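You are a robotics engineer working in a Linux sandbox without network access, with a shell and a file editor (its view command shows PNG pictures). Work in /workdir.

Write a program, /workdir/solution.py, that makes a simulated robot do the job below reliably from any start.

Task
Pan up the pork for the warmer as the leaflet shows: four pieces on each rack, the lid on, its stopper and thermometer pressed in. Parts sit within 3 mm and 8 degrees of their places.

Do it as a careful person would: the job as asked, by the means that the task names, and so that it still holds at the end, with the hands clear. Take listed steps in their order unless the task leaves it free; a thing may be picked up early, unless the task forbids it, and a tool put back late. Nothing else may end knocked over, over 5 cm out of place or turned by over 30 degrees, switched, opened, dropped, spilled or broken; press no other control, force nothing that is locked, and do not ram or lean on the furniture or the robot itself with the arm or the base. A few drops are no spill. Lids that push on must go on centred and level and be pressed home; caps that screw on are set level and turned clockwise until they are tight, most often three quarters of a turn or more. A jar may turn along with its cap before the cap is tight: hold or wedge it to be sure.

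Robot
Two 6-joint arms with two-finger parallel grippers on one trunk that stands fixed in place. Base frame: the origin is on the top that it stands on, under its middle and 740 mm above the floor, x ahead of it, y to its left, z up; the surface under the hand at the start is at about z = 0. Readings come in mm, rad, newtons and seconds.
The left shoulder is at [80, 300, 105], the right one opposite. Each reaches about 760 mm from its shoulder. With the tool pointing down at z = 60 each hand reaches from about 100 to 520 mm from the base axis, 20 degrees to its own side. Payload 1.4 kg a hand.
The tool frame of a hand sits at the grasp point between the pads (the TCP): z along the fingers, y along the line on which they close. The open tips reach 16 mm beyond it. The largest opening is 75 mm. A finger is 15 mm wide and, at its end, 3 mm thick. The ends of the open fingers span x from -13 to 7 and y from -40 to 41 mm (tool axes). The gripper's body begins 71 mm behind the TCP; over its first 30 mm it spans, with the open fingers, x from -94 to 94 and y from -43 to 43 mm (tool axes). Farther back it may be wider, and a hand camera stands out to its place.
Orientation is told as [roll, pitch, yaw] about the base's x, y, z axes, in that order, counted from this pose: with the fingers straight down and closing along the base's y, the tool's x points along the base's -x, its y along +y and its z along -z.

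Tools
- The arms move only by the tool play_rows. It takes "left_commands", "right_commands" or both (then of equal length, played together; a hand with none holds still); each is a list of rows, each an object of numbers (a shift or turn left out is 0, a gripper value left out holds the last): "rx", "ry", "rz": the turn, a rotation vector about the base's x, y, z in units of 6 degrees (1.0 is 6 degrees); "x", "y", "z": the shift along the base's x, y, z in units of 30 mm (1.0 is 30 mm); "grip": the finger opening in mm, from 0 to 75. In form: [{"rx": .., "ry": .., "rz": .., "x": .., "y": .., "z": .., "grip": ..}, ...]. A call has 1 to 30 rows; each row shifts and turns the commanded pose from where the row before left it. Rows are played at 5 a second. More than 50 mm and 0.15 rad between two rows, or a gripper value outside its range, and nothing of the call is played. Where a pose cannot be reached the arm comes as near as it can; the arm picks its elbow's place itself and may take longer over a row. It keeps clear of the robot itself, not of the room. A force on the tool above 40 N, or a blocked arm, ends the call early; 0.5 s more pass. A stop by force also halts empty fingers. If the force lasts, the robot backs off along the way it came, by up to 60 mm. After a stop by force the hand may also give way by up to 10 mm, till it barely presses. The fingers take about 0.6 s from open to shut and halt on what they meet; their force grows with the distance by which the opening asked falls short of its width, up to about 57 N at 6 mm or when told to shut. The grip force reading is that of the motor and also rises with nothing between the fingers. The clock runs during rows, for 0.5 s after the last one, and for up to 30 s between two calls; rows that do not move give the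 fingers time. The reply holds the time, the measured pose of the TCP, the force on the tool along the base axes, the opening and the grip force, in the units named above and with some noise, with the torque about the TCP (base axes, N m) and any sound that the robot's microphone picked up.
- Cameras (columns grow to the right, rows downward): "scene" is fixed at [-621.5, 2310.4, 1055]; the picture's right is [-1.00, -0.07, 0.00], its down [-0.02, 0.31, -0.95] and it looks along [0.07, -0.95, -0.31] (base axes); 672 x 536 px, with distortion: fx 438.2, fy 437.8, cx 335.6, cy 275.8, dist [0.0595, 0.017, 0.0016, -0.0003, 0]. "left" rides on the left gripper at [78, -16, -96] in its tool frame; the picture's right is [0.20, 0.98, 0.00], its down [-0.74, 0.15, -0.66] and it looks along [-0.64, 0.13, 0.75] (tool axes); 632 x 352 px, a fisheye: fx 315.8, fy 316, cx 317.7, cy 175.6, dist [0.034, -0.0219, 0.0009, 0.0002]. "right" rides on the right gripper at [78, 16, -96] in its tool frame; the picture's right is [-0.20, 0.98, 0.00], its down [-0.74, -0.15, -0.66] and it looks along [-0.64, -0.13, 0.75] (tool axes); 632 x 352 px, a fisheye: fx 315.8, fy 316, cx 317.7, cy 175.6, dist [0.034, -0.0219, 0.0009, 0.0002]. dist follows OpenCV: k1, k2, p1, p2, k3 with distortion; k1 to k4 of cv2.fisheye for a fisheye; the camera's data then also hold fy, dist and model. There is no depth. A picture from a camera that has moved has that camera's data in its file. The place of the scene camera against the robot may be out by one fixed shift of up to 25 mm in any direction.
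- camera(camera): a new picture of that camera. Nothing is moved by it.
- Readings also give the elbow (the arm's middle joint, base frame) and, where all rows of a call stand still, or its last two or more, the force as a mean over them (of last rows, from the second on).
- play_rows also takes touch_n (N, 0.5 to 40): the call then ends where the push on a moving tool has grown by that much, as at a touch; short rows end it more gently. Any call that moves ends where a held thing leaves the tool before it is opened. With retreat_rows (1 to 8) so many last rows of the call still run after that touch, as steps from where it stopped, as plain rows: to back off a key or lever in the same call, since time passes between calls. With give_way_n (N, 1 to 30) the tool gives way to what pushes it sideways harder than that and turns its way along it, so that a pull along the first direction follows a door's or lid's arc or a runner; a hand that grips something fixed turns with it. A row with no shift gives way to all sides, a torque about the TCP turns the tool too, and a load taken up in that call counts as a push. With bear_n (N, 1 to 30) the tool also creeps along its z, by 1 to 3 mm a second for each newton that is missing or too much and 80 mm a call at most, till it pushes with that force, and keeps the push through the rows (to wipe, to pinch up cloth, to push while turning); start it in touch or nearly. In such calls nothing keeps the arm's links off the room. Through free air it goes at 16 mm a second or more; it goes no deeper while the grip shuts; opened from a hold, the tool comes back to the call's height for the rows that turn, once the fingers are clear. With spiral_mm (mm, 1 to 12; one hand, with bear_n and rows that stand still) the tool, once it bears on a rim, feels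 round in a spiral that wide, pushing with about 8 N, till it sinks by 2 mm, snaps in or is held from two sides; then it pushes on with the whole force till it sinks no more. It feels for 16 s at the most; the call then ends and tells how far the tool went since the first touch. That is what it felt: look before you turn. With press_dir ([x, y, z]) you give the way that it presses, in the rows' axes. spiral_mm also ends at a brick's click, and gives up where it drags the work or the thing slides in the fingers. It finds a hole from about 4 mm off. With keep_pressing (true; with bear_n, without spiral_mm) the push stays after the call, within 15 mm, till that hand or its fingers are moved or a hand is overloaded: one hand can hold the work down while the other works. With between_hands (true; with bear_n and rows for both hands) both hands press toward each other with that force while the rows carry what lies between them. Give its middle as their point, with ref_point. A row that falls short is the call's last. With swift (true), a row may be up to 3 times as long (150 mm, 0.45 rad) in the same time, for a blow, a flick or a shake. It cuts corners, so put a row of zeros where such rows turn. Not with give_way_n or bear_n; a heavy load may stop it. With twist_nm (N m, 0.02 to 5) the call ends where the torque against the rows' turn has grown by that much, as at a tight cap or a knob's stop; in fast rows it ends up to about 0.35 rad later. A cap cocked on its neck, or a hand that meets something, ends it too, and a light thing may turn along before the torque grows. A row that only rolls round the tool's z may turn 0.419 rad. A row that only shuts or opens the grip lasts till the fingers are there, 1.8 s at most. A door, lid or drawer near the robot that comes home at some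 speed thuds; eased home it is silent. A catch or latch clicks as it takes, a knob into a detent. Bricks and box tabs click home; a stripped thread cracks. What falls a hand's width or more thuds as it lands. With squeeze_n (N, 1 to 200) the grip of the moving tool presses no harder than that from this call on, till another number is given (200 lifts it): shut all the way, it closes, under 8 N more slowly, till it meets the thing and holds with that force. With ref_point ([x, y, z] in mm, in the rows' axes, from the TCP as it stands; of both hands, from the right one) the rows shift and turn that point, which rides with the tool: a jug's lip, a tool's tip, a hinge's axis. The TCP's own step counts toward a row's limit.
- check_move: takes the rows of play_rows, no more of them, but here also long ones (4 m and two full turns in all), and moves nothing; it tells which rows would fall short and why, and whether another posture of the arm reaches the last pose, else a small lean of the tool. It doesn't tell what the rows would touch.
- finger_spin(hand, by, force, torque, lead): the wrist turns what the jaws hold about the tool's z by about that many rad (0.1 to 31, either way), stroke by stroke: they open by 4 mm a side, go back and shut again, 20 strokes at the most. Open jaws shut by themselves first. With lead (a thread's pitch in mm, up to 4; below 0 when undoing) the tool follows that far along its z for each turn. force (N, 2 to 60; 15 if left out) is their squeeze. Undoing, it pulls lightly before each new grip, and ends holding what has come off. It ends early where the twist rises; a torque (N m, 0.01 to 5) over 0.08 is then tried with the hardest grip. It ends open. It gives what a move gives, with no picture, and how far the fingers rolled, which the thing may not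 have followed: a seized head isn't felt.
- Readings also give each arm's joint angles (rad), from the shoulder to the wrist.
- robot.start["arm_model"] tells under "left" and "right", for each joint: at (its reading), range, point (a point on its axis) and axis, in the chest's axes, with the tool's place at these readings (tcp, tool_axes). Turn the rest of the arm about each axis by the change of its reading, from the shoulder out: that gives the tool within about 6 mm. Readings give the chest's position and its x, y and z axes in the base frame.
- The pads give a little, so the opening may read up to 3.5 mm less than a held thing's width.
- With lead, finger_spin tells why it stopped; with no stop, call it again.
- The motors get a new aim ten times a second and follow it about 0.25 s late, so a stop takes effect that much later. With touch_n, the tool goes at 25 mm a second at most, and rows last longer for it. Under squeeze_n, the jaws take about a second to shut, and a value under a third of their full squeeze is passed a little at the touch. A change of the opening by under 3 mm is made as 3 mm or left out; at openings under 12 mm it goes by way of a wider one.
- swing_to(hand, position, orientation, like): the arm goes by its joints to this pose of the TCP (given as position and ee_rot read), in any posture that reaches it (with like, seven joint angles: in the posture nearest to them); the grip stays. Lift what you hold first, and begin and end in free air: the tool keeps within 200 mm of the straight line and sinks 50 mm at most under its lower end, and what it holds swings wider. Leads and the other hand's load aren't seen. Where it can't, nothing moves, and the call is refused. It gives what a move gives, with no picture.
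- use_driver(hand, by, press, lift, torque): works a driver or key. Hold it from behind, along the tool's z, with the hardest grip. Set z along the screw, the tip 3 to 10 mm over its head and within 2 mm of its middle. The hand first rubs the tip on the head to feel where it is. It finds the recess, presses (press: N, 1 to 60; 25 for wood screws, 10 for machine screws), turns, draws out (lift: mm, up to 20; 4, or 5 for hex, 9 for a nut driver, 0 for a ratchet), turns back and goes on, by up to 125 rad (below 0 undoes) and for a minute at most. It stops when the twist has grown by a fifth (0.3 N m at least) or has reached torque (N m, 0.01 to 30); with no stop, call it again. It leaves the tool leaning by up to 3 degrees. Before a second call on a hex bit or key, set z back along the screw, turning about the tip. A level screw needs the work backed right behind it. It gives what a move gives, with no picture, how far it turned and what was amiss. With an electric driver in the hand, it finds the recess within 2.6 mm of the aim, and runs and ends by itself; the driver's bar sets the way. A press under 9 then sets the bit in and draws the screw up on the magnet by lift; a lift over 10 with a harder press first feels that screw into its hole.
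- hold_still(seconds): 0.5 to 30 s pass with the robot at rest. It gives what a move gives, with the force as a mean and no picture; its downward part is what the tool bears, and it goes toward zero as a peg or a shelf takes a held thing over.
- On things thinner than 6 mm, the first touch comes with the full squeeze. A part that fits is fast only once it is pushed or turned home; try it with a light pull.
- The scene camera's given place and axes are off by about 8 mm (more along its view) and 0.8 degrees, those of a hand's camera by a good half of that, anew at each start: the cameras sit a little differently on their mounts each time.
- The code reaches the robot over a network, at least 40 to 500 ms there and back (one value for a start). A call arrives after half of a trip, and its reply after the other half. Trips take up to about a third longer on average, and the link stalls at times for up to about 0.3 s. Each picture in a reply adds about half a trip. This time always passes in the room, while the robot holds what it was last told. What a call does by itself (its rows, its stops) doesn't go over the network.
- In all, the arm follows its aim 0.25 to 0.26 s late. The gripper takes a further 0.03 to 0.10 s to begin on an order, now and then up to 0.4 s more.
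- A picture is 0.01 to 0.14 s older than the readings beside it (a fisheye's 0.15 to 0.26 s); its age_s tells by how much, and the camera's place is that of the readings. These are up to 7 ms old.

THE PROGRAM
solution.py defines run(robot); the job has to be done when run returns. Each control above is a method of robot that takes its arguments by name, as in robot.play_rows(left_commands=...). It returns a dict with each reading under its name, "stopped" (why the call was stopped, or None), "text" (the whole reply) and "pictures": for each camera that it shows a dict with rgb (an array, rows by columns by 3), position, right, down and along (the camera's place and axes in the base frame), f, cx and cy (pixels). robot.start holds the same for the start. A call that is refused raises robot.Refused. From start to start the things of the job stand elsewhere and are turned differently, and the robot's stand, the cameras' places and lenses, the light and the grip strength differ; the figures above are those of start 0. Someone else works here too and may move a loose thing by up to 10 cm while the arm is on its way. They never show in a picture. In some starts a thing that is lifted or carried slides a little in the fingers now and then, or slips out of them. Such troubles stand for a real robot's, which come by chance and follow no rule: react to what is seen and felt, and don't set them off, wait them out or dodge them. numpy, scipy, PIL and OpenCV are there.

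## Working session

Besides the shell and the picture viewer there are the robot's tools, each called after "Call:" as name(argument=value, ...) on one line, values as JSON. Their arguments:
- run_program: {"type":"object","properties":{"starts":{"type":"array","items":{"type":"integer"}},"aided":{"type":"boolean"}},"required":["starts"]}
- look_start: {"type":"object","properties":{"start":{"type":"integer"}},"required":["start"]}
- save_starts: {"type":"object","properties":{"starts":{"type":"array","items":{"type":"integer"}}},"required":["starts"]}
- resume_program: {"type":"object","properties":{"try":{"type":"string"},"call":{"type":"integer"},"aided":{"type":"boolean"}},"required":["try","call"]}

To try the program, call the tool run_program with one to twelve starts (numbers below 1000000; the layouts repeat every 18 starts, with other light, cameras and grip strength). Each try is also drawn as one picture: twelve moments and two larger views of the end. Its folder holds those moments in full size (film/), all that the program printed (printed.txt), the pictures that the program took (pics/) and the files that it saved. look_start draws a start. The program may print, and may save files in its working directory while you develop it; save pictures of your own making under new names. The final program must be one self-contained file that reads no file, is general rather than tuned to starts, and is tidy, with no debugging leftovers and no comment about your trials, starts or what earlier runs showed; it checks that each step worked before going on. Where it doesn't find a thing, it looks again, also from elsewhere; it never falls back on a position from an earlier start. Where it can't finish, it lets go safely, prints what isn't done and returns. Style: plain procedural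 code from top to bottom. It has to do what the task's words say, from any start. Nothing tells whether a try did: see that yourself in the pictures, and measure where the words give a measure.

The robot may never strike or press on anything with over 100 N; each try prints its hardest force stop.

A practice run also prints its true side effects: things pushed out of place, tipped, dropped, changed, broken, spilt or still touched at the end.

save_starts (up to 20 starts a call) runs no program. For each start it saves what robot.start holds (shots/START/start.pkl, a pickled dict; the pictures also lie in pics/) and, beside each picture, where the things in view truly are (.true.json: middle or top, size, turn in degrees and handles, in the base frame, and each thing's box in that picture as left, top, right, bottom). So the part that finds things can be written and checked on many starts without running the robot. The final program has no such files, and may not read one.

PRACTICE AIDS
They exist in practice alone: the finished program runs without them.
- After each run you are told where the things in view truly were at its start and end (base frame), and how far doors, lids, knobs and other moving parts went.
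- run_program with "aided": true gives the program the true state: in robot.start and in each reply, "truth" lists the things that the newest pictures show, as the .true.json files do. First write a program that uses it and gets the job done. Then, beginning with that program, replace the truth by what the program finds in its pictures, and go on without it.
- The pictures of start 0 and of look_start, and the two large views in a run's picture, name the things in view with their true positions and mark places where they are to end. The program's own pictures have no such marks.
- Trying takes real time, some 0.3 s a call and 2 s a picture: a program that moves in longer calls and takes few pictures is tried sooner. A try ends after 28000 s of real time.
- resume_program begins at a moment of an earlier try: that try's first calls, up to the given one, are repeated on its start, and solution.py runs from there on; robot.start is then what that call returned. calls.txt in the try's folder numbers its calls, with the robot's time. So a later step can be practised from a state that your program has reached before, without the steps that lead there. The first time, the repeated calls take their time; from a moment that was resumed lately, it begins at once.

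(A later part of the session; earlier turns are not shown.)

View /workdir/v/a.jpg

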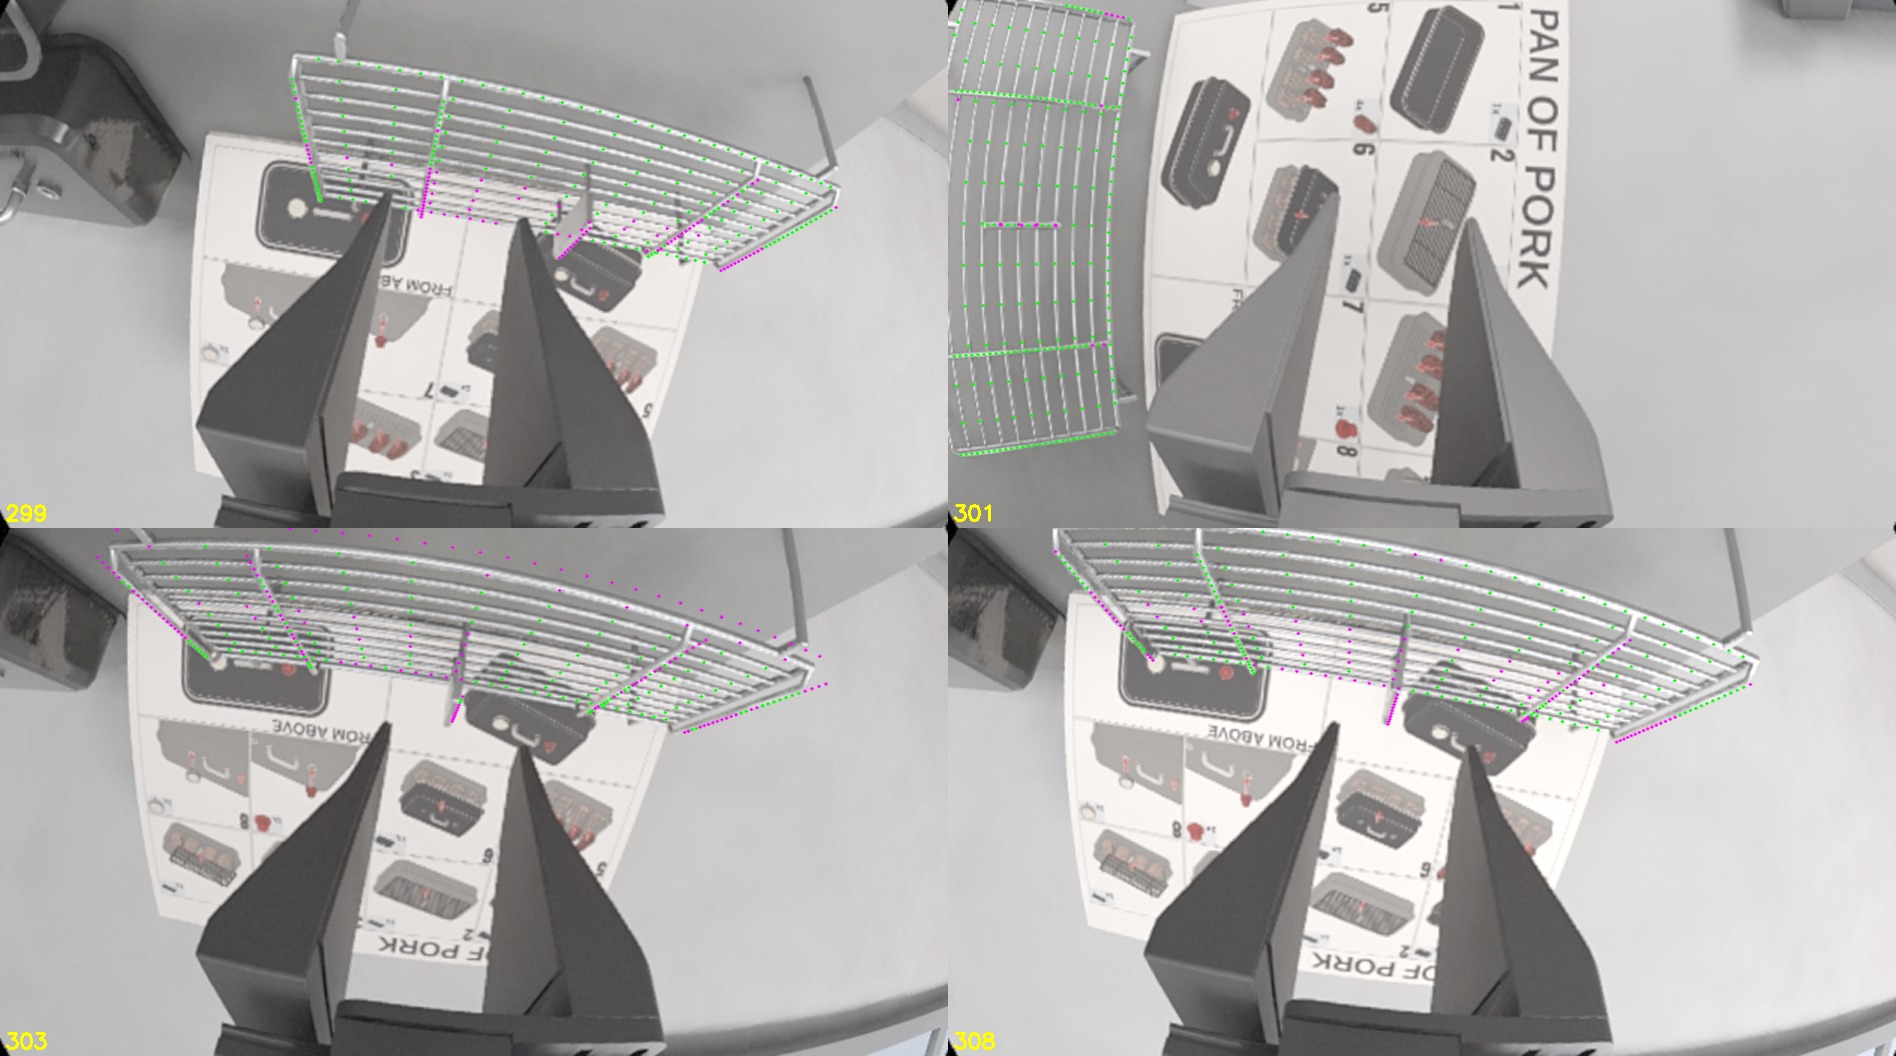

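```bash
cd /workdir; grep -h -B2 "PRINT.*not seen before" runs/020_start48/dev.txt runs/021_start6[34]/dev.txt runs/020_start44/dev.txt | cut -c1-200 | head -24; for r in runs/021_*; do echo $r; grep -E "(PLACED|INSPECT|PLAN .*) lid|PRESS" $r/dev.txt | sed -E 's/err .*=> //' | cut -c1-150 | awk '/PLAN|PLACED|PRESS|TRUE/'; done
```

```text
[245 478s]   FOLLOW thermometer 16 False [0. 0. 0.] err [1.  1.2 0.7] yaw 0.0 tilt 57/56
[245 478s]   look the!:0.7/0.27/10 hol:0.6/0.73/3 | thermometer False err [1.  1.2 0.7] yaw 0.0 tilt 57/56
[245 478s] PRINT setback: the thermometer is not seen before the hand
--
[254 508s]   FOLLOW thermometer 16 False [0. 0. 0.] err [ 1.6  2.  -0.7] yaw 0.0 tilt 58/56
[254 508s]   look the!:0.8/0.28/3 hol:0.8/0.66/10 | thermometer False err [ 1.6  2.  -0.7] yaw 0.0 tilt 58/56
[254 508s] PRINT setback: the thermometer is not seen before the hand
--
[263 542s]   FOLLOW thermometer 16 False [0. 0. 0.] err [ 3.3  4.  -4. ] yaw 0.0 tilt 57/56
[263 542s]   look the!:0.8/0.18/4 hol:0.7/0.68/6 | thermometer False err [ 3.3  4.  -4. ] yaw 0.0 tilt 57/56
[263 542s] PRINT setback: the thermometer is not seen before the hand
--
[270 572s]   FOLLOW thermometer 16 False [0. 0. 0.] err [ 2.2  3.6 -3.4] yaw 0.0 tilt 57/56
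[270 572s]   look the!:0.8/0.29/3 hol:0.8/0.67/7 | thermometer False err [ 2.2  3.6 -3.4] yaw 0.0 tilt 57/56
[270 572s] PRINT setback: the thermometer is not seen before the hand
--
[279 607s]   FOLLOW thermometer 16 False [0. 0. 0.] err [-0.9  4.1 -2.6] yaw 0.0 tilt 59/56
[279 607s]   look the!:1.0/0.10/21 hol:0.5/0.82/1 | thermometer False err [-0.9  4.1 -2.6] yaw 0.0 tilt 59/56
[279 607s] PRINT setback: the thermometer is not seen before the hand
--
[294 693s]   FOLLOW thermometer 16 False [0. 0. 0.] err [ 1.9  0.1 -0.9] yaw 0.0 tilt 57/56
[294 693s]   look the!:0.7/0.24/6 hol:0.5/0.69/3 | thermometer False err [ 1.9  0.1 -0.9] yaw 0.0 tilt 57/56
[294 693s] PRINT setback: the thermometer is not seen before the hand
--
runs/021_start54
[955 1597s] PLAN left lid 4 [615. 203.   0.] -> [302. 318.  55.]  cost 1.9 lean 44 tilt 35 true 0 cpu 165
[983 1647s] PLACED lid [3.  0.7 0.7] TRUE off [-0.9 -2. ] z [55.0, 168.0] yaw 0 tilt 0
[987 1657s] INSPECT lid 4 err [-4.1 -0.4 -0.4] yaw -0.4 tilt 0/0 [2.9 0.7 0.3] TRUE off [-0.9 -2. ] z [55.0, 168.0] yaw 0 tilt 0
[1017 1714s] PRESS True calls 6 from z 129.8 moved [ 0.1 -0.5 -4.7]
[1025 1726s] INSPECT lid 4 err [-2.9 -0.9 -0.1] yaw -0.3 tilt 0/0 [2.1 1.  0.2] TRUE off [-1. -1.] z [55.0, 168.0] yaw 0 tilt 0
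[1053 1776s] PRESS True calls 4 from z 119.2 moved [-0.4 -1.5 -7. ]
[1061 1793s] INSPECT lid 4 err [-4.1 -0.7 -0.9] yaw -0.1 tilt 0/0 [1.9 0.2 0.2] TRUE off [ 0. -1.] z [55.0, 168.0] yaw 0 tilt 0
runs/021_start55
[761 1265s] PLAN left lid 4 [598. 302.   0.] -> [319. 243.  55.]  cost 1.9 lean 39 tilt 28 true 0 cpu 141
[784 1337s] PLACED lid [0.6 0.1 1. ] TRUE off [ 2. -0.] z [55.0, 168.0] yaw -0 tilt 0
[788 1344s] INSPECT lid 4 err [-5.2 -1.5 -0.6] yaw -0.1 tilt 1/0 [0.7 0.1 1. ] TRUE off [ 2. -0.] z [55.0, 168.0] yaw -0 tilt 0
[818 1400s] PRESS True calls 6 from z 128.0 moved [-0.5  0.8 -3.5]
[827 1421s] INSPECT lid 4 err [-4.9 -1.4 -0.7] yaw -0.3 tilt 0/0 [1.4 0.  0.7] TRUE off [2. 1.] z [55.0, 168.0] yaw -0 tilt 0
[883 1530s] PRESS False calls 8 from z 117.1 moved [-0.4  1.1 -1.4]
[891 1543s] INSPECT lid 4 err [-4.6 -1.3 -0.3] yaw 0.3 tilt 0/0 [2.5 0.3 0.6] TRUE off [2. 1.] z [55.0, 168.0] yaw -0 tilt 0
[979 1766s] PRESS False calls 8 from z 119.3 moved [-0.1 -0.6 -2.2]
[987 1779s] INSPECT lid 4 err [-5.1 -1.1  0.7] yaw -0.2 tilt 0/0 [3.1 0.8 0.6] TRUE off [2. 1.] z [55.0, 168.0] yaw 0 tilt 0
[1052 1965s] PLAN left lid 4 [318. 245.  57.] -> [320. 242.  56.]  cost 0.8 lean 27 tilt 27 true 0 cpu 323
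[1074 2001s] PLACED lid [1.9 1.8 1.5] TRUE off [-1. -0.] z [55.0, 168.0] yaw 0 tilt 0
[1078 2008s] INSPECT lid 4 err [-4.4 -1.   0.6] yaw -0.3 tilt 1/0 [1.2 0.3 1.1] TRUE off [-1. -0.] z [55.0, 168.0] yaw 0 tilt 0
[1102 2043s] PRESS False calls 8 from z 119.2 moved [-0.9  0.8 -1.9]
[1114 2069s] INSPECT lid 4 err [-3.4 -0.9  1.6] yaw -0.0 tilt 1/0 [1.7 1.4 0.9] TRUE off [-1. -0.] z [55.0, 168.0] yaw 0 tilt 0
runs/021_start56
[600 1019s] PLAN left lid 4 [536. 226.   0.] -> [225. 235.  55.]  cost 1.4 lean 46 tilt 42 true 0 cpu 211
[622 1083s] PLACED lid [3.7 1.3 1.3] TRUE off [-1. -1.] z [55.0, 168.0] yaw 0 tilt 0
[627 1098s] INSPECT lid 4 err [-0.2  0.1 -1.1] yaw -0.3 tilt 1/0 [1.7 0.6 1.3] TRUE off [-1. -1.] z [55.0, 168.0] yaw 0 tilt 0
[679 1198s] PRESS True calls 5 from z 126.5 moved [ 0.1  0.8 -1.8]
[687 1212s] INSPECT lid 4 err [-0.8  1.2 -1.2] yaw 0.2 tilt 1/0 [1.1 0.6 0.8] TRUE off [-1.  0.] z [55.0, 168.0] yaw -0 tilt 0
[720 1273s] PRESS True calls 4 from z 124.6 moved [ -0.3  -0.5 -13.6]
[729 1289s] INSPECT lid 4 err [-0.   1.6 -0.9] yaw 0.3 tilt 1/0 [0.6 0.2 0.7] TRUE off [-1.  0.] z [55.0, 168.0] yaw -0 tilt 0
runs/021_start57
[801 1461s] PLAN left lid 4 [555. 250.   1.] -> [341. 255.  55.]  cost 0.8 lean 28 tilt 28 true 0 cpu 235
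[827 1523s] PLACED lid [1.4 1.4 0.7] TRUE off [ 0. -1.] z [55.0, 168.0] yaw 0 tilt 0
[831 1533s] INSPECT lid 4 err [ 0.7 -0.   0.2] yaw -0.0 tilt 1/0 [1.8 1.6 1.1] TRUE off [ 0. -1.] z [55.0, 168.0] yaw 0 tilt 0
[854 1572s] PRESS True calls 3 from z 132.8 moved [-3.  -0.2 -7.3]
[862 1584s] INSPECT lid 4 err [ 1.1  0.8 -0.4] yaw 0.2 tilt 0/0 [1.8 1.  1. ] TRUE off [0. 0.] z [55.0, 168.0] yaw 0 tilt 0
[975 1788s] INSPECT lid 4 err [ 1.   0.7 -0.1] yaw 0.4 tilt 0/0 [3.  1.3 1.4] TRUE off [ 1. -2.] z [55.0, 168.0] yaw 0 tilt 0
[998 1826s] PRESS True calls 5 from z 122.2 moved [ -0.4  -0.7 -10.2]
[1006 1838s] INSPECT lid 4 err [ 1.7  0.2 -0.3] yaw 0.3 tilt 0/0 [2.6 1.2 0.9] TRUE off [ 1. -2.] z [55.0, 168.0] yaw 0 tilt 0
runs/021_start58
[524 894s] PLAN left lid 4 [526. 249.   0.] -> [310. 266.  55.]  cost 0.8 lean 28 tilt 28 true 0 cpu 123
[549 952s] PLACED lid [1.1 2.6 0.8] TRUE off [-2.  -1.1] z [55.0, 168.0] yaw 0 tilt 0
[553 962s] INSPECT lid 4 err [-0.5  0.9  0.5] yaw 0.0 tilt 0/0 [1.6 1.6 0.3] TRUE off [-2.  -1.1] z [55.0, 168.0] yaw 0 tilt 0
[578 1005s] PRESS True calls 3 from z 132.9 moved [-2.9  0.3 -6.5]
[586 1021s] INSPECT lid 4 err [-0.   1.4 -0.1] yaw -0.0 tilt 0/0 [2.5 1.  0.3] TRUE off [-2.  -0.1] z [55.0, 168.0] yaw 0 tilt 0
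[623 1086s] PRESS True calls 4 from z 124.8 moved [ -0.1  -0.1 -12.6]
[632 1104s] INSPECT lid 4 err [-0.6  0.5 -0.2] yaw 0.2 tilt 0/0 [2.6 0.9 0.5] TRUE off [-2.  -0.1] z [55.0, 168.0] yaw 0 tilt 0
runs/021_start59
[687 1165s] PLAN left lid 4 [552. 253.   1.] -> [327. 250.  55.]  cost 0.8 lean 28 tilt 28 true 0 cpu 138
[708 1209s] PLACED lid [3.5 1.1 1.6] TRUE off [-2. -0.] z [55.0, 168.0] yaw 0 tilt 0
[712 1216s] INSPECT lid 4 err [-1.2  2.2 -1.1] yaw 0.1 tilt 1/0 [2.7 0.5 1.5] TRUE off [-2. -0.] z [55.0, 168.0] yaw 0 tilt 0
[741 1276s] PRESS True calls 6 from z 127.1 moved [ 0.3  0.2 -3. ]
[749 1289s] INSPECT lid 4 err [-1.1  2.2 -0.9] yaw 0.5 tilt 1/0 [3.1 0.2 1.3] TRUE off [-2.  1.] z [55.0, 168.0] yaw 0 tilt 0
[779 1342s] PRESS True calls 4 from z 119.9 moved [ 0.6  0.2 -7.8]
[788 1362s] INSPECT lid 4 err [-2.8  0.9 -1.4] yaw 0.7 tilt 1/0 [2.  0.7 1.2] TRUE off [-3. -1.] z [55.0, 168.0] yaw 0 tilt 0
runs/021_start60
[805 1470s] PLAN left lid 4 [569. 235.   1.] -> [287. 258.  56.]  cost 0.9 lean 31 tilt 28 true 0 cpu 157
[828 1522s] PLACED lid [1.3 0.5 1.3] TRUE off [-0.2 -1. ] z [55.0, 168.0] yaw 1 tilt 0
[832 1532s] INSPECT lid 4 err [-0.6  1.4  0.3] yaw -0.2 tilt 1/0 [1.2 0.9 1.3] TRUE off [-0.2 -1. ] z [55.0, 168.0] yaw 1 tilt 0
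[897 1671s] PRESS True calls 6 from z 126.8 moved [-0.3  0.2 -1.5]
[905 1683s] INSPECT lid 4 err [ 0.2  0.6 -0.1] yaw -0.1 tilt 0/0 [0.7 0.9 0.9] TRUE off [-0.2 -1. ] z [55.0, 168.0] yaw 1 tilt 0
[931 1736s] PRESS True calls 4 from z 119.2 moved [-0.1  0.5 -8.2]
[939 1751s] INSPECT lid 4 err [-2.3  0.9 -0.6] yaw 0.1 tilt 0/0 [1.4 0.4 1. ] TRUE off [-1.4 -1.7] z [55.0, 168.0] yaw 1 tilt 0
runs/021_start61
[858 1289s] PLAN left lid 4 [613. 180.   1.] -> [350. 550.   0.] RELAY cost 4.9 lean 37 tilt -14 true 0 cpu 180
[886 1360s] PLAN left lid 4 [348. 550.  -0.] -> [328. 252.  55.]  cost 0.8 lean 28 tilt 28 true 0 cpu 196
[907 1404s] PLACED lid [2.3 0.3 1.7] TRUE off [-0.  2.] z [55.0, 168.0] yaw 0 tilt 0
[911 1414s] INSPECT lid 4 err [-0.3  1.5 -0.3] yaw 0.1 tilt 1/0 [2.4 0.6 1.4] TRUE off [-0.  2.] z [55.0, 168.0] yaw 0 tilt 0
[938 1455s] PRESS False calls 6 from z 130.9 moved [-0.2  0.1 -4.5]
[946 1468s] INSPECT lid 4 err [ 0.   0.7 -0.2] yaw 0.4 tilt 1/0 [2.7 0.8 1.1] TRUE off [-0.  2.] z [55.0, 168.0] yaw 0 tilt 0
[972 1506s] PRESS True calls 6 from z 129.4 moved [-0.2 -0.7 -3.9]
[980 1517s] INSPECT lid 4 err [-0.1  0.8 -0.4] yaw 0.3 tilt 1/0 [2.5 0.5 1. ] TRUE off [-0.  2.] z [55.0, 168.0] yaw 0 tilt 0
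[1017 1582s] PRESS True calls 4 from z 124.6 moved [ -1.4  -0.1 -12.4]
[1026 1600s] INSPECT lid 4 err [ 0.   0.8 -0.4] yaw 0.2 tilt 1/0 [2.3 0.5 0.9] TRUE off [-0.  2.] z [55.0, 168.0] yaw 0 tilt 0
runs/021_start62
[736 1117s] PLAN left lid 4 [585. 202.   1.] -> [293. 253.  55.]  cost 3.6 lean 44 tilt 35 true 0 cpu 179
[761 1184s] PLACED lid [0.9 0.5 1. ] TRUE off [ 1. -0.] z [55.0, 168.0] yaw 1 tilt 0
[765 1196s] INSPECT lid 4 err [ 1.1  1.  -1.1] yaw -0.8 tilt 1/0 [1.1 0.3 0.9] TRUE off [ 1. -0.] z [55.0, 168.0] yaw 1 tilt 0
[822 1311s] PRESS True calls 7 from z 130.7 moved [-1.3 -0.4 -6.2]
[830 1322s] INSPECT lid 4 err [ 0.9  1.2 -0.7] yaw -0.2 tilt 0/0 [1.9 0.1 0.7] TRUE off [1. 1.] z [55.0, 168.0] yaw 1 tilt 0
[862 1381s] PRESS True calls 4 from z 127.3 moved [ -0.2  -0.3 -14.9]
[871 1400s] INSPECT lid 4 err [ 0.9  1.7 -0.8] yaw -0.5 tilt 1/0 [1.7 0.1 0.7] TRUE off [1. 1.] z [55.0, 168.0] yaw 1 tilt 0
runs/021_start63
[825 1302s] PLAN left lid 4 [619.  28.   0.] -> [494.  15.   0.] RELAY cost 5.1 lean 55 tilt -49 true 0 cpu 179
[857 1381s] PLAN right lid 4 [489.  13.  -0.] -> [205.  45.  55.]  cost 0.8 lean 35 tilt 1 true 0 cpu 185
[862 1396s] PLAN left lid 4 [488.  12.   0.] -> [205.  45.  55.]  cost 1.0 lean 30 tilt 27 true 0 cpu 191
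[884 1441s] PLACED lid [2.  1.2 0.9] TRUE off [-1.  1.] z [55.0, 168.0] yaw -0 tilt 0
[888 1449s] INSPECT lid 4 err [-1.   1.8 -0.6] yaw 0.4 tilt 1/0 [2.7 0.4 0.8] TRUE off [-1.  1.] z [55.0, 168.0] yaw -0 tilt 0
[914 1492s] PRESS True calls 5 from z 129.9 moved [ 0.3 -0.  -4.6]
[922 1506s] INSPECT lid 4 err [-0.2  1.8 -0.3] yaw 0.4 tilt 1/0 [3.  0.7 0.7] TRUE off [-1.  1.] z [55.0, 168.0] yaw -0 tilt 0
[953 1558s] PRESS True calls 4 from z 120.8 moved [ 0.2 -0.  -7. ]
[961 1569s] INSPECT lid 4 err [-0.3  1.8 -0.6] yaw 0.2 tilt 1/0 [3.1 0.5 0.8] TRUE off [-1.  1.] z [55.0, 168.0] yaw -0 tilt 0
[963 1572s] PLAN right lid 4 [203.  44.  55.] -> [205.  45.  55.]  cost 0.6 lean 28 tilt 1 true 0 cpu 207
[983 1600s] PLACED lid [8.7 0.  0. ] TRUE off [ 7.1 -3.8] z [59.0, 183.0] yaw -0 tilt 2
[987 1607s] INSPECT lid 4 err [-0.9  1.5 -2.2] yaw 0.1 tilt 2/2 [6.1 8.  2.3] TRUE off [ 7.1 -3.8] z [59.0, 183.0] yaw 0 tilt 2
[987 1607s] PLAN left lid 4 [206.  51.  63.] -> [206.  45.  55.]  cost 0.7 lean 29 tilt 5 true 2 cpu 209
[1011 1642s] PLACED lid [2.  0.1 1.1] TRUE off [ 0.1 -2. ] z [55.0, 168.0] yaw 1 tilt 0
[1015 1652s] INSPECT lid 4 err [-1.4  2.3 -0.7] yaw -0.2 tilt 0/0 [0.9 0.5 0.5] TRUE off [ 0.1 -2. ] z [55.0, 168.0] yaw 1 tilt 0
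runs/021_start64
[933 1982s] PLAN left lid 4 [551. 112.   0.] -> [234. 178.  56.]  cost 2.4 lean 36 tilt 7 true 0 cpu 273
[955 2033s] PLACED lid [1.5 0.4 0.9] TRUE off [-2.   0.1] z [55.0, 168.0] yaw 0 tilt 0
[960 2049s] INSPECT lid 4 err [ 0.2  0.9 -0.6] yaw -0.1 tilt 0/0 [0.8 0.2 0.5] TRUE off [-2.   0.1] z [55.0, 168.0] yaw 0 tilt 0
[993 2113s] PRESS True calls 5 from z 132.8 moved [-0.5 -2.3 -6.1]
[1002 2133s] INSPECT lid 4 err [ 0.8  0.4 -0.5] yaw -0.1 tilt 0/0 [2.8 0.  0.6] TRUE off [-1.9  1.1] z [55.0, 168.0] yaw 0 tilt 0
runs/021_start65
[690 1096s] PLAN right lid 4 [638. -57.   0.] -> [172.  -2.  55.]  cost 1.8 lean 44 tilt -28 true 0 cpu 147
[717 1149s] PLACED lid [1.5 0.2 0.5] TRUE off [ 2.9 -1.4] z [55.0, 168.0] yaw 0 tilt 0
[721 1156s] INSPECT lid 4 err [-1.1 -1.1 -1.7] yaw -0.3 tilt 1/0 [2.5 0.7 0.8] TRUE off [ 2.9 -1.4] z [55.0, 168.0] yaw 0 tilt 0
[750 1202s] PRESS True calls 6 from z 130.4 moved [-0.1 -0.3 -6. ]
[758 1212s] INSPECT lid 4 err [-0.7 -1.9 -0.9] yaw 0.6 tilt 0/0 [2.5 0.2 0.6] TRUE off [ 2.  -0.2] z [55.0, 168.0] yaw -1 tilt 0
[793 1267s] PRESS True calls 4 from z 121.0 moved [ 0.2  0.  -8.3]
[801 1279s] INSPECT lid 4 err [-1.7 -1.6 -1.2] yaw 0.4 tilt 1/0 [2.5 0.1 1. ] TRUE off [4.3 2.6] z [55.0, 168.0] yaw 0 tilt 0
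```

```bash
cd /workdir; wc -l src/*.py; cat dev/mk.sh; cat src/a_base.py src/b_models.py
```

```text
   183 src/a_base.py
   154 src/b_models.py
   169 src/c_fit.py
    72 src/d_search.py
   287 src/e_filter.py
   169 src/f_find.py
    87 src/f_roll.py
   122 src/g_space.py
   143 src/h_move.py
   262 src/i_look.py
   255 src/j_plan.py
   224 src/k_handle.py
   100 src/l_job.py
  2227 total
#!/bin/bash
# [MODE=x] mk.sh [run call] : development build;  mk.sh final : clean build
cd /workdir
cat src/[a-y]_*.py > solution.py
[ "$1" = final ] && exit
cat dev/shim.py >> solution.py
[ -n "$1" ] && sed -i "s|^_RESUME = None|_RESUME = ('/workdir/runs/$1', $2)|" solution.py
[ -n "$CAP" ] && sed -i "s|^_CAP = .*|_CAP = $CAP|" solution.py
[ -n "$MODE" ] && sed -i "s|^_MODE = None|_MODE = '$MODE'|" solution.py
python3 -c "import solution"
"""Pan up the pork: two racks with four pieces each, then the lid, its stopper and its thermometer.

Lengths are in mm and poses are 4 x 4 matrices in the frame of the table.  The hand cameras fit
models of the parts; one Kalman filter holds the poses of the parts and the errors of both arms.
"""
import re
from contextlib import suppress
from itertools import chain, islice, product

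import cv2
import numpy as np
from scipy.sparse.csgraph import dijkstra
from scipy.spatial.transform import Rotation


class Record:
    """A bag of named values."""

    def __init__(self, **values):
        vars(self).update(values)


class Setback(Exception):
    """A step went wrong in a way that a fresh look and another try may mend."""


# ------------------------------------------------------------------ poses

UP = np.array([0.0, 0.0, 1.0])
DEG = np.pi / 180


def shift(x=0.0, y=0.0, z=0.0):
    pose = np.eye(4)
    pose[:3, 3] = x, y, z
    return pose


def turn(axis, angle):
    """Rotation about axis 0, 1 or 2; an array of angles gives a stack of poses."""
    angle = np.asarray(angle, float)
    pose = np.zeros(angle.shape + (4, 4))
    i, j = (axis + 1) % 3, (axis + 2) % 3
    pose[..., axis, axis] = pose[..., 3, 3] = 1
    pose[..., i, i] = pose[..., j, j] = np.cos(angle)
    pose[..., j, i] = np.sin(angle)
    pose[..., i, j] = -np.sin(angle)
    return pose


def inverse(pose):
    return np.linalg.inv(pose)


def carry(pose, points):
    return points @ np.swapaxes(pose[..., :3, :3], -1, -2) + pose[..., None, :3, 3]


def nudge(pose, step):
    """Shift a pose by step[:3] and turn it about its own origin by the rotation vector step[3:]."""
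    moved = pose.copy()
    moved[:3, :3] = cv2.Rodrigues(np.array(step[3:], float))[0] @ pose[:3, :3]
    moved[:3, 3] += step[:3]
    return moved


def difference(pose, origin):
    """The step that nudges origin to pose."""
    rotation = Rotation.from_matrix(pose[:3, :3] @ origin[:3, :3].T)
    return np.r_[pose[:3, 3] - origin[:3, 3], rotation.as_rotvec()]


def heading(pose):
    return np.arctan2(pose[1, 0], pose[0, 0])


def is_level(pose):
    return abs(pose[2, 2]) > 0.99


def length(vectors):
    return np.sqrt(np.sum(np.square(vectors), axis=-1))


def unit(vectors):
    return vectors / (length(vectors)[..., None] + 1e-9)


# ------------------------------------------------------------------ arms

SIDE = {"left": 1.0, "right": -1.0}
JOINT_LOW = np.array([-2.583, -1.536, 0.40, -1.536, 0.25, -2.059])
JOINT_HIGH = np.array([3.019, 2.059, 3.054, 1.536, 2.89, 2.059])
UPPER_ARM, FOREARM, ELBOW_BEND = 264.0, np.hypot(60, 245), np.arctan2(60, 245)
TCP_FROM_WRIST = np.array([44.0, 0.0, 166.3])
FINGERS_DOWN = turn(1, np.pi)


def mount(hand):
    return shift(60, 300 * SIDE[hand], 105)


def links(hand, joints):
    """Frames of the six links and of the tool, for one set of joint angles or a stack of them."""
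    side, q = SIDE[hand], np.moveaxis(np.asarray(joints, float), -1, 0)
    frames = [mount(hand) @ turn(2, -side * q[0])]
    for step in (shift(20) @ turn(1, q[1]), shift(z=UPPER_ARM) @ turn(1, q[2]),
                 shift(-60, 0, 245) @ turn(1, q[3]), shift(z=74) @ turn(0, side * (np.pi / 2 - q[4])),
                 turn(2, -side * q[5]), shift(*TCP_FROM_WRIST)):
        frames.append(frames[-1] @ step)
    return np.stack(frames, -3)


def solve_joints(hand, tool):
    """Joint angles for tool poses; NaN where the wrist is out of reach."""
    side = SIDE[hand]
    wrist = tool[..., :3, 3] - tool[..., :3, :3] @ TCP_FROM_WRIST - mount(hand)[:3, 3]
    azimuth = np.arctan2(wrist[..., 1], wrist[..., 0])
    local = turn(2, -azimuth) @ tool
    pitch = np.arctan2(local[..., 0, 2], local[..., 2, 2]) % (2 * np.pi)
    swing = np.arcsin(np.clip(-local[..., 1, 2], -1, 1))
    rest = turn(0, -swing) @ turn(1, -pitch) @ local
    out = np.hypot(wrist[..., 0], wrist[..., 1]) - 20 - 74 * np.sin(pitch)
    rise = wrist[..., 2] - 74 * np.cos(pitch)
    cosine = (out ** 2 + rise ** 2 - UPPER_ARM ** 2 - FOREARM ** 2) / (2 * UPPER_ARM * FOREARM)
    bend = np.arccos(np.where(np.abs(cosine) < 1, cosine, np.nan))
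    shoulder = np.arctan2(out, rise) - np.arctan2(FOREARM * np.sin(bend), UPPER_ARM + FOREARM * np.cos(bend))
    elbow = bend + ELBOW_BEND
    return np.stack([-side * azimuth, shoulder, elbow, pitch - shoulder - elbow, np.pi / 2 - side * swing,
                     -side * np.arctan2(rest[..., 1, 0], rest[..., 0, 0])], -1)


def joint_room(joints):
    """Angle left to the nearest joint limit; negative where there is no solution."""
    return np.nan_to_num(np.minimum(joints - JOINT_LOW, JOINT_HIGH - joints).min(-1), nan=-1.0)


def joint_axes(hand, frames):
    side = SIDE[hand]
    return np.stack([frames[..., link, :3, axis] * sign for link, (axis, sign) in
                     enumerate([(2, -side), (1, 1), (1, 1), (1, 1), (0, -side), (2, -side)])], -2)


def weight_torques(hand, frames, load=0.0):
    """Torque in N m that the arm's own weight and a load in kg put on each joint."""
    origins = frames[..., :3, 3]
    along = frames[..., 6, :3, 2]
    masses = [(1, 1.47, (origins[..., 1, :] + origins[..., 2, :]) / 2),
              (2, 0.98, (origins[..., 2, :] + origins[..., 3, :]) / 2),
              (3, 0.46, (origins[..., 3, :] + origins[..., 4, :]) / 2),
              (4, 0.35, origins[..., 4, :] + 10 * along),
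              (5, 0.60, origins[..., 4, :] + 80 * along), (5, load, origins[..., 6, :])]
    axes, torques = joint_axes(hand, frames), np.zeros(frames.shape[:-3] + (6,))
    for link, mass, centre in masses:
        lever = centre[..., None, :] - origins[..., :link + 1, :]
        torques[..., :link + 1] += 9.81e-3 * mass * (lever[..., 0] * axes[..., :link + 1, 1]
                                                     - lever[..., 1] * axes[..., :link + 1, 0])
    return torques


# ------------------------------------------------------------------ cameras

FOCAL, CENTRE = np.array([315.8, 316.0]), np.array([317.7, 175.6])
DISTORTION = (0.034, -0.0219, 0.0009, 0.0002)
WIDTH, HEIGHT = 632, 352


def camera_mount(hand):
    side = SIDE[hand]
    axes = [[0.2028 * side, 0.9792, 0], [-0.7386, 0.1529 * side, -0.6566], [-0.643, 0.1332 * side, 0.7542]]
    pose = shift(78, -16.2 * side, -96.3)
    pose[:3, :3] = Rotation.from_matrix(np.transpose(axes)).as_matrix()
    return pose


def project(points):
    """Pixels of points given in the frame of a hand camera."""
    radius = np.hypot(points[..., 0], points[..., 1]) + 1e-9
    angle = np.minimum(np.arctan2(radius, points[..., 2]), 1.5)
    bent = angle * np.polyval(DISTORTION[::-1] + (1.0,), angle ** 2)
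    return CENTRE + FOCAL * points[..., :2] * (bent / radius)[..., None]


# ------------------------------------------------------------------ models of the things

GREY, MEAT, RED, BLUE, FLESH, MOTTLE, GRAIN = range(7)


def strip(corners, spacing, radius=0.0, bright=0, face=(0, 0), up=UP, channel=GREY):
    """Edge samples along a polyline.

    A row holds the point, the tangent, the brighter side, the direction that it shows to, the radius
    if it is a bright bar, and the picture channel.  Sides count outward from a counterclockwise loop.
    """
    corners = np.array(corners, float)
    steps = np.diff(corners, axis=0)
    ends = np.r_[0, np.cumsum(length(steps))]
    count = max(round(ends[-1] / spacing), 1)
    places = (np.arange(count) + 0.5) * ends[-1] / count
    index = np.searchsorted(ends, places) - 1
    tangents = unit(steps[index])
    outward = unit(np.cross(tangents, up))
    return np.column_stack([corners[index] + (places - ends[index])[:, None] * tangents, tangents, bright * outward,
                            face[0] * outward + face[1] * np.array(up), np.full(count, radius), np.full(count, channel)])


def loop(half_x, half_y, corner, z, x=0.0, y=0.0):
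    """A closed counterclockwise rectangle with round corners."""
    arcs = []
    for quarter, signs in enumerate([(1, 1), (-1, 1), (-1, -1), (1, -1)]):
        angles = (quarter + np.linspace(0, 1, 7)) * np.pi / 2
        centre = np.multiply(signs, (half_x - corner, half_y - corner)) + (x, y)
        arcs.append(np.c_[centre + corner * np.c_[np.cos(angles), np.sin(angles)], np.full(7, z)])
    return np.vstack(arcs + [arcs[0][:1]])


def ring(radius, z, x=0.0, y=0.0):
    return loop(radius, radius, radius, z, x, y)


def slab(half_x, half_y, corner, low, high, x=0.0, y=0.0, wall=np.inf):
    """An upright solid over a rounded rectangle; hollow if a wall thickness is given."""
    return np.array([x, y, (low + high) / 2, half_x - corner, half_y - corner, (high - low) / 2, corner, wall])


def distance_to(solids, points, beyond):
    """Signed distance from points to the nearest of the (pose, slabs) solids, exact up to beyond."""
    flat = points.reshape(-1, 3)
    nearest = np.full(len(flat), beyond + 1.0)
    for pose, slabs in solids:
        local = (flat - pose[:3, 3]) @ pose[:3, :3]
        size = slabs[:, 3:6] + slabs[:, 6:7] * [1, 1, 0] + beyond
        close = np.all((local > (slabs[:, :3] - size).min(0)) & (local < (slabs[:, :3] + size).max(0)), 1)
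        if close.any():
            x, y, z = np.moveaxis(np.abs(local[close, None] - slabs[:, :3]) - slabs[:, 3:6], -1, 0)
            side = np.hypot(np.maximum(x, 0), np.maximum(y, 0)) + np.minimum(np.maximum(x, y), 0) - slabs[:, 6]
            side = np.maximum(side, -side - slabs[:, 7])
            gap = np.hypot(np.maximum(side, 0), np.maximum(z, 0)) + np.minimum(np.maximum(side, z), 0)
            nearest[close] = np.minimum(nearest[close], gap.min(1))
    return nearest.reshape(points.shape[:-1])


def tipped(bodies, degrees):
    """The pose in which these bodies touch the ground when they are tipped so far."""
    pose = turn(0, degrees * DEG)
    return shift(z=-carry(pose, np.vstack(bodies))[:, 2].min()) @ pose


def model(name, slabs, edges=(), bodies=(), toppled=(), **options):
    """A kind of thing; its origin lies on the surface that it stands on.

    slabs fill its volume, edges are its visible lines, and bodies are convex parts known by their outline.
    sketch, if given, stands in for both in the search.  twins are the moves after which it looks much the same.
    toppled are the angles at which it comes to rest when it falls over.
    """
    traits = dict(channel=GREY, roughness=0.3, spacing=3.0, needed=0.45, period=np.pi, opaque=True, mass=0.02,
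                  sketch=[], twins=[], rests=[shift()] + [tipped(bodies, degrees) for degrees in toppled])
    return Record(name=name, slabs=np.array(slabs), edges=np.vstack([np.zeros((0, 14)), *edges]), bodies=list(bodies),
                  **{**traits, **options})


def rack_model(name, deck, half_width):
    """Wires along x at the height deck, raised cross bars, a tab in the middle and four legs."""
    bars = (-133.6, -73.5, 73.5, 133.6)
    edges = [strip([(-128, y, deck), (128, y, deck)], 8 if abs(y) == 60 else 24, 1.2) for y in range(-60, 61, 12)]
    edges += [strip([(x, -56, deck + 6.9), (x, 56, deck + 6.9)], 4, 1.5) for x in bars]
    edges += [strip([(0, -22, deck + 32.3), (0, 22, deck + 32.3)], 4, 2)]
    slabs = [slab(136, 62, 0, deck - 2, deck + 1.5), slab(2, 25, 0, deck, deck + 33)]
    slabs += [slab(1.5, 62, 0, deck, deck + 8.5, x) for x in bars]
    slabs += [slab(2, 2, 0, 0, deck, x, y) for x in (-116, 116) for y in (2 - half_width, half_width - 2)]
    return model(name, slabs, edges, mass=0.15, twins=[shift(y=12 * wires) for wires in (-3, -2, -1, 1, 2, 3)])


def lathe(*profile):
    """Corners of a round convex body from (radius, z) pairs."""
    return np.vstack([ring(radius, z) for radius, z in profile])


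def skin(profile, spacing):
    """Samples all over a loaf that is given by the half length, half width and height of its contours."""
    parts = []
    for low, high in zip(profile, profile[1:]):
        _, out, up = high - low
        count = round(np.hypot(out, up) / spacing)
        for x, y, z in low + np.outer(np.arange(count) + 0.5, high - low) / count:
            parts.append(strip(loop(x, y, y, z), spacing, face=unit(np.array([up, -out]))))
    return np.vstack(parts)


PAN_FLOOR, LOW_DECK, TALL_DECK, GRATE_TOP = 4.0, 7.9, 60.4, 18.0
GROMMET_X, GROMMET_Z, HANDLE_Z = 73.5, 78.5, 105.0
PORK_BOX, PORK_AXIS = np.array([104.0, 45.5]), 21.0
PORK_PROFILE = np.array([(30, 1, 0), (41, 12, 0.3), (46, 17, 2.5), (50.3, 19.5, 10), (50.4, 20.5, 20), (44, 17.5, 32),
                         (33, 10.5, 38.6), (23, 0.5, 40)])
PAN = model("pan", [slab(158, 92, 39, 55, 60, wall=9), slab(151, 86, 34, 0, 55, wall=5), slab(145, 80, 30, 0, PAN_FLOOR)],
            [strip(loop(149.3, 83, 31, 59.8), 7, bright=1), strip(loop(157.6, 91.9, 39.7, 59.3), 7),
             strip(loop(146.6, 81.4, 29.6, 2.2), 7, bright=1, face=(1, -0.25))], needed=0.4)
LOW_RACK = rack_model("low rack", LOW_DECK, 62.5)
TALL_RACK = rack_model("tall rack", TALL_DECK, 76)
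LID = model("lid", [slab(157, 91, 39, 0, 8), slab(148, 82, 30, 8, 40), slab(145, 79, 27, 40, 68), slab(137, 71, 20, 68, 76),
                    slab(40, 6, 6, 99, 112), slab(6, 6, 6, 76, 99, -34), slab(6, 6, 6, 76, 99, 34)],
            [strip([(-24, 0, HANDLE_Z), (24, 0, HANDLE_Z)], 3, 6)]
            + [strip(ring(8, 80.2, x), 3, bright=-1, face=(1, 0.1)) for x in (-34, 34)]
            + [strip(ring(radius, z, side * GROMMET_X), spacing, bright=bright) for side, radius, z, spacing, bright in
               ((-1, 11.3, GROMMET_Z, 3, -1), (-1, 6, 77.2, 2.4, 1), (1, 9.1, GROMMET_Z, 3, -1), (1, 2.6, 77.2, 1.6, 1))],
            [loop(157, 91.2, 39.5, 5.5),
             np.vstack([loop(144.6 + more, 78.7 + more, 27 + more, z) for more, z in ((3.9, 7), (0, 59), (-2.8, 65.7), (-14, 74.7))])],
            sketch=[strip(loop(157, 91.2, 39.5, 5.5), 16), strip(loop(142, 76, 24, 66), 24), strip([(-30, 0, HANDLE_Z), (30, 0, HANDLE_Z)], 2, 6)]
            + [strip(ring(10, GROMMET_Z, x), 3, bright=-1) for x in (-GROMMET_X, GROMMET_X)], 
            twins=[turn(2, np.pi)], spacing=7.0, needed=0.4, mass=0.45)
GRATE = model("grate", [slab(152, 140, 8, 0, 13.5), slab(149, 128, 0, 13.5, GRATE_TOP)],
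              [strip([(-146, y, 17), (146, y, 17)], 20, 1.5) for y in np.linspace(-126.4, 126.4, 15)]
              + [strip(loop(151, 137.4, 4, 11.4), 8)], needed=0.35, opaque=False)
PORK = model("pork", [slab(50, 21.5, 20, 0, 28), slab(44, 16, 15, 28, 40)],
             bodies=[np.vstack([loop(x, y, y, z) for x, y, z in PORK_PROFILE[2:-1]])], skin=skin(PORK_PROFILE, 2.5),
             channel=MEAT, roughness=2.0, spacing=4.0, needed=0.4, mass=0.1)
STOPPER = model("stopper", [slab(5.3, 5.3, 5.3, 0, 8), slab(13, 13, 13, 8, 12), slab(8.5, 8.5, 8.5, 12, 28.5)],
                bodies=[lathe((4.7, 0), (5.4, 1), (5.4, 7.9)), lathe((13, 7.9), (13, 10.9), (7.7, 13)),
                        lathe((7.7, 13), (8.7, 25.9), (7.3, 27.9))], toppled=(47, 106), channel=RED, spacing=1.5, period=0.0)
THERMOMETER = model("thermometer",
                    [slab(2.2, 2.2, 2.2, 0, 21.5), slab(7.5, 7.5, 7.5, 21.5, 25.5), slab(21, 21, 21, 25.5, 38)],
                    [strip(ring(18.8, 37.7), 1, bright=-1, face=(0, 1)), strip(ring(21, 35.6), 4, face=(1, -0.5)),
                     strip(ring(20.2, 25.8), 1.5, bright=-1, face=(0, -1))],
                    [lathe((2.2, 0), (2.2, 22)), lathe((7.5, 21.5), (7.5, 26)),
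                     lathe((19.7, 25.5), (21, 27.6), (21, 35.5), (19.1, 37.7))],
                    sketch=[strip(ring(18.8, 37.7), 2, bright=-1)], toppled=(56, 90, 180),
                    spacing=2.0, needed=0.35, period=0.0)
HELD_THERMOMETER = model("held thermometer", THERMOMETER.slabs,
                         [strip(ring(19.1, 37.7), 2.5, bright=-1, face=(0, 1)), strip(ring(21, 35.6), 3, face=(1, -0.5))],
                         THERMOMETER.bodies, spacing=1.5)
HOLDER = model("holder", [slab(60, 22, 0, 0, 30), slab(81, 11, 0, 0, 5)],
               bodies=[np.vstack([loop(58.5, 20.5, 0, z) for z in (0, 30)])], channel=BLUE, roughness=1.0, needed=0.35)
LEAFLET = model("leaflet", [slab(212, 96 - z / 4, 0, z, z + 45, y=z / 4) for z in range(0, 265, 45)],
                [strip([(-210, -94, 3), (210, -94, 3), (210, 42, 265), (-210, 42, 265), (-210, -94, 3)], 12,
                       bright=-1, up=(0, -0.89, 0.46))], roughness=2.0, needed=0.35, period=2 * np.pi)
```

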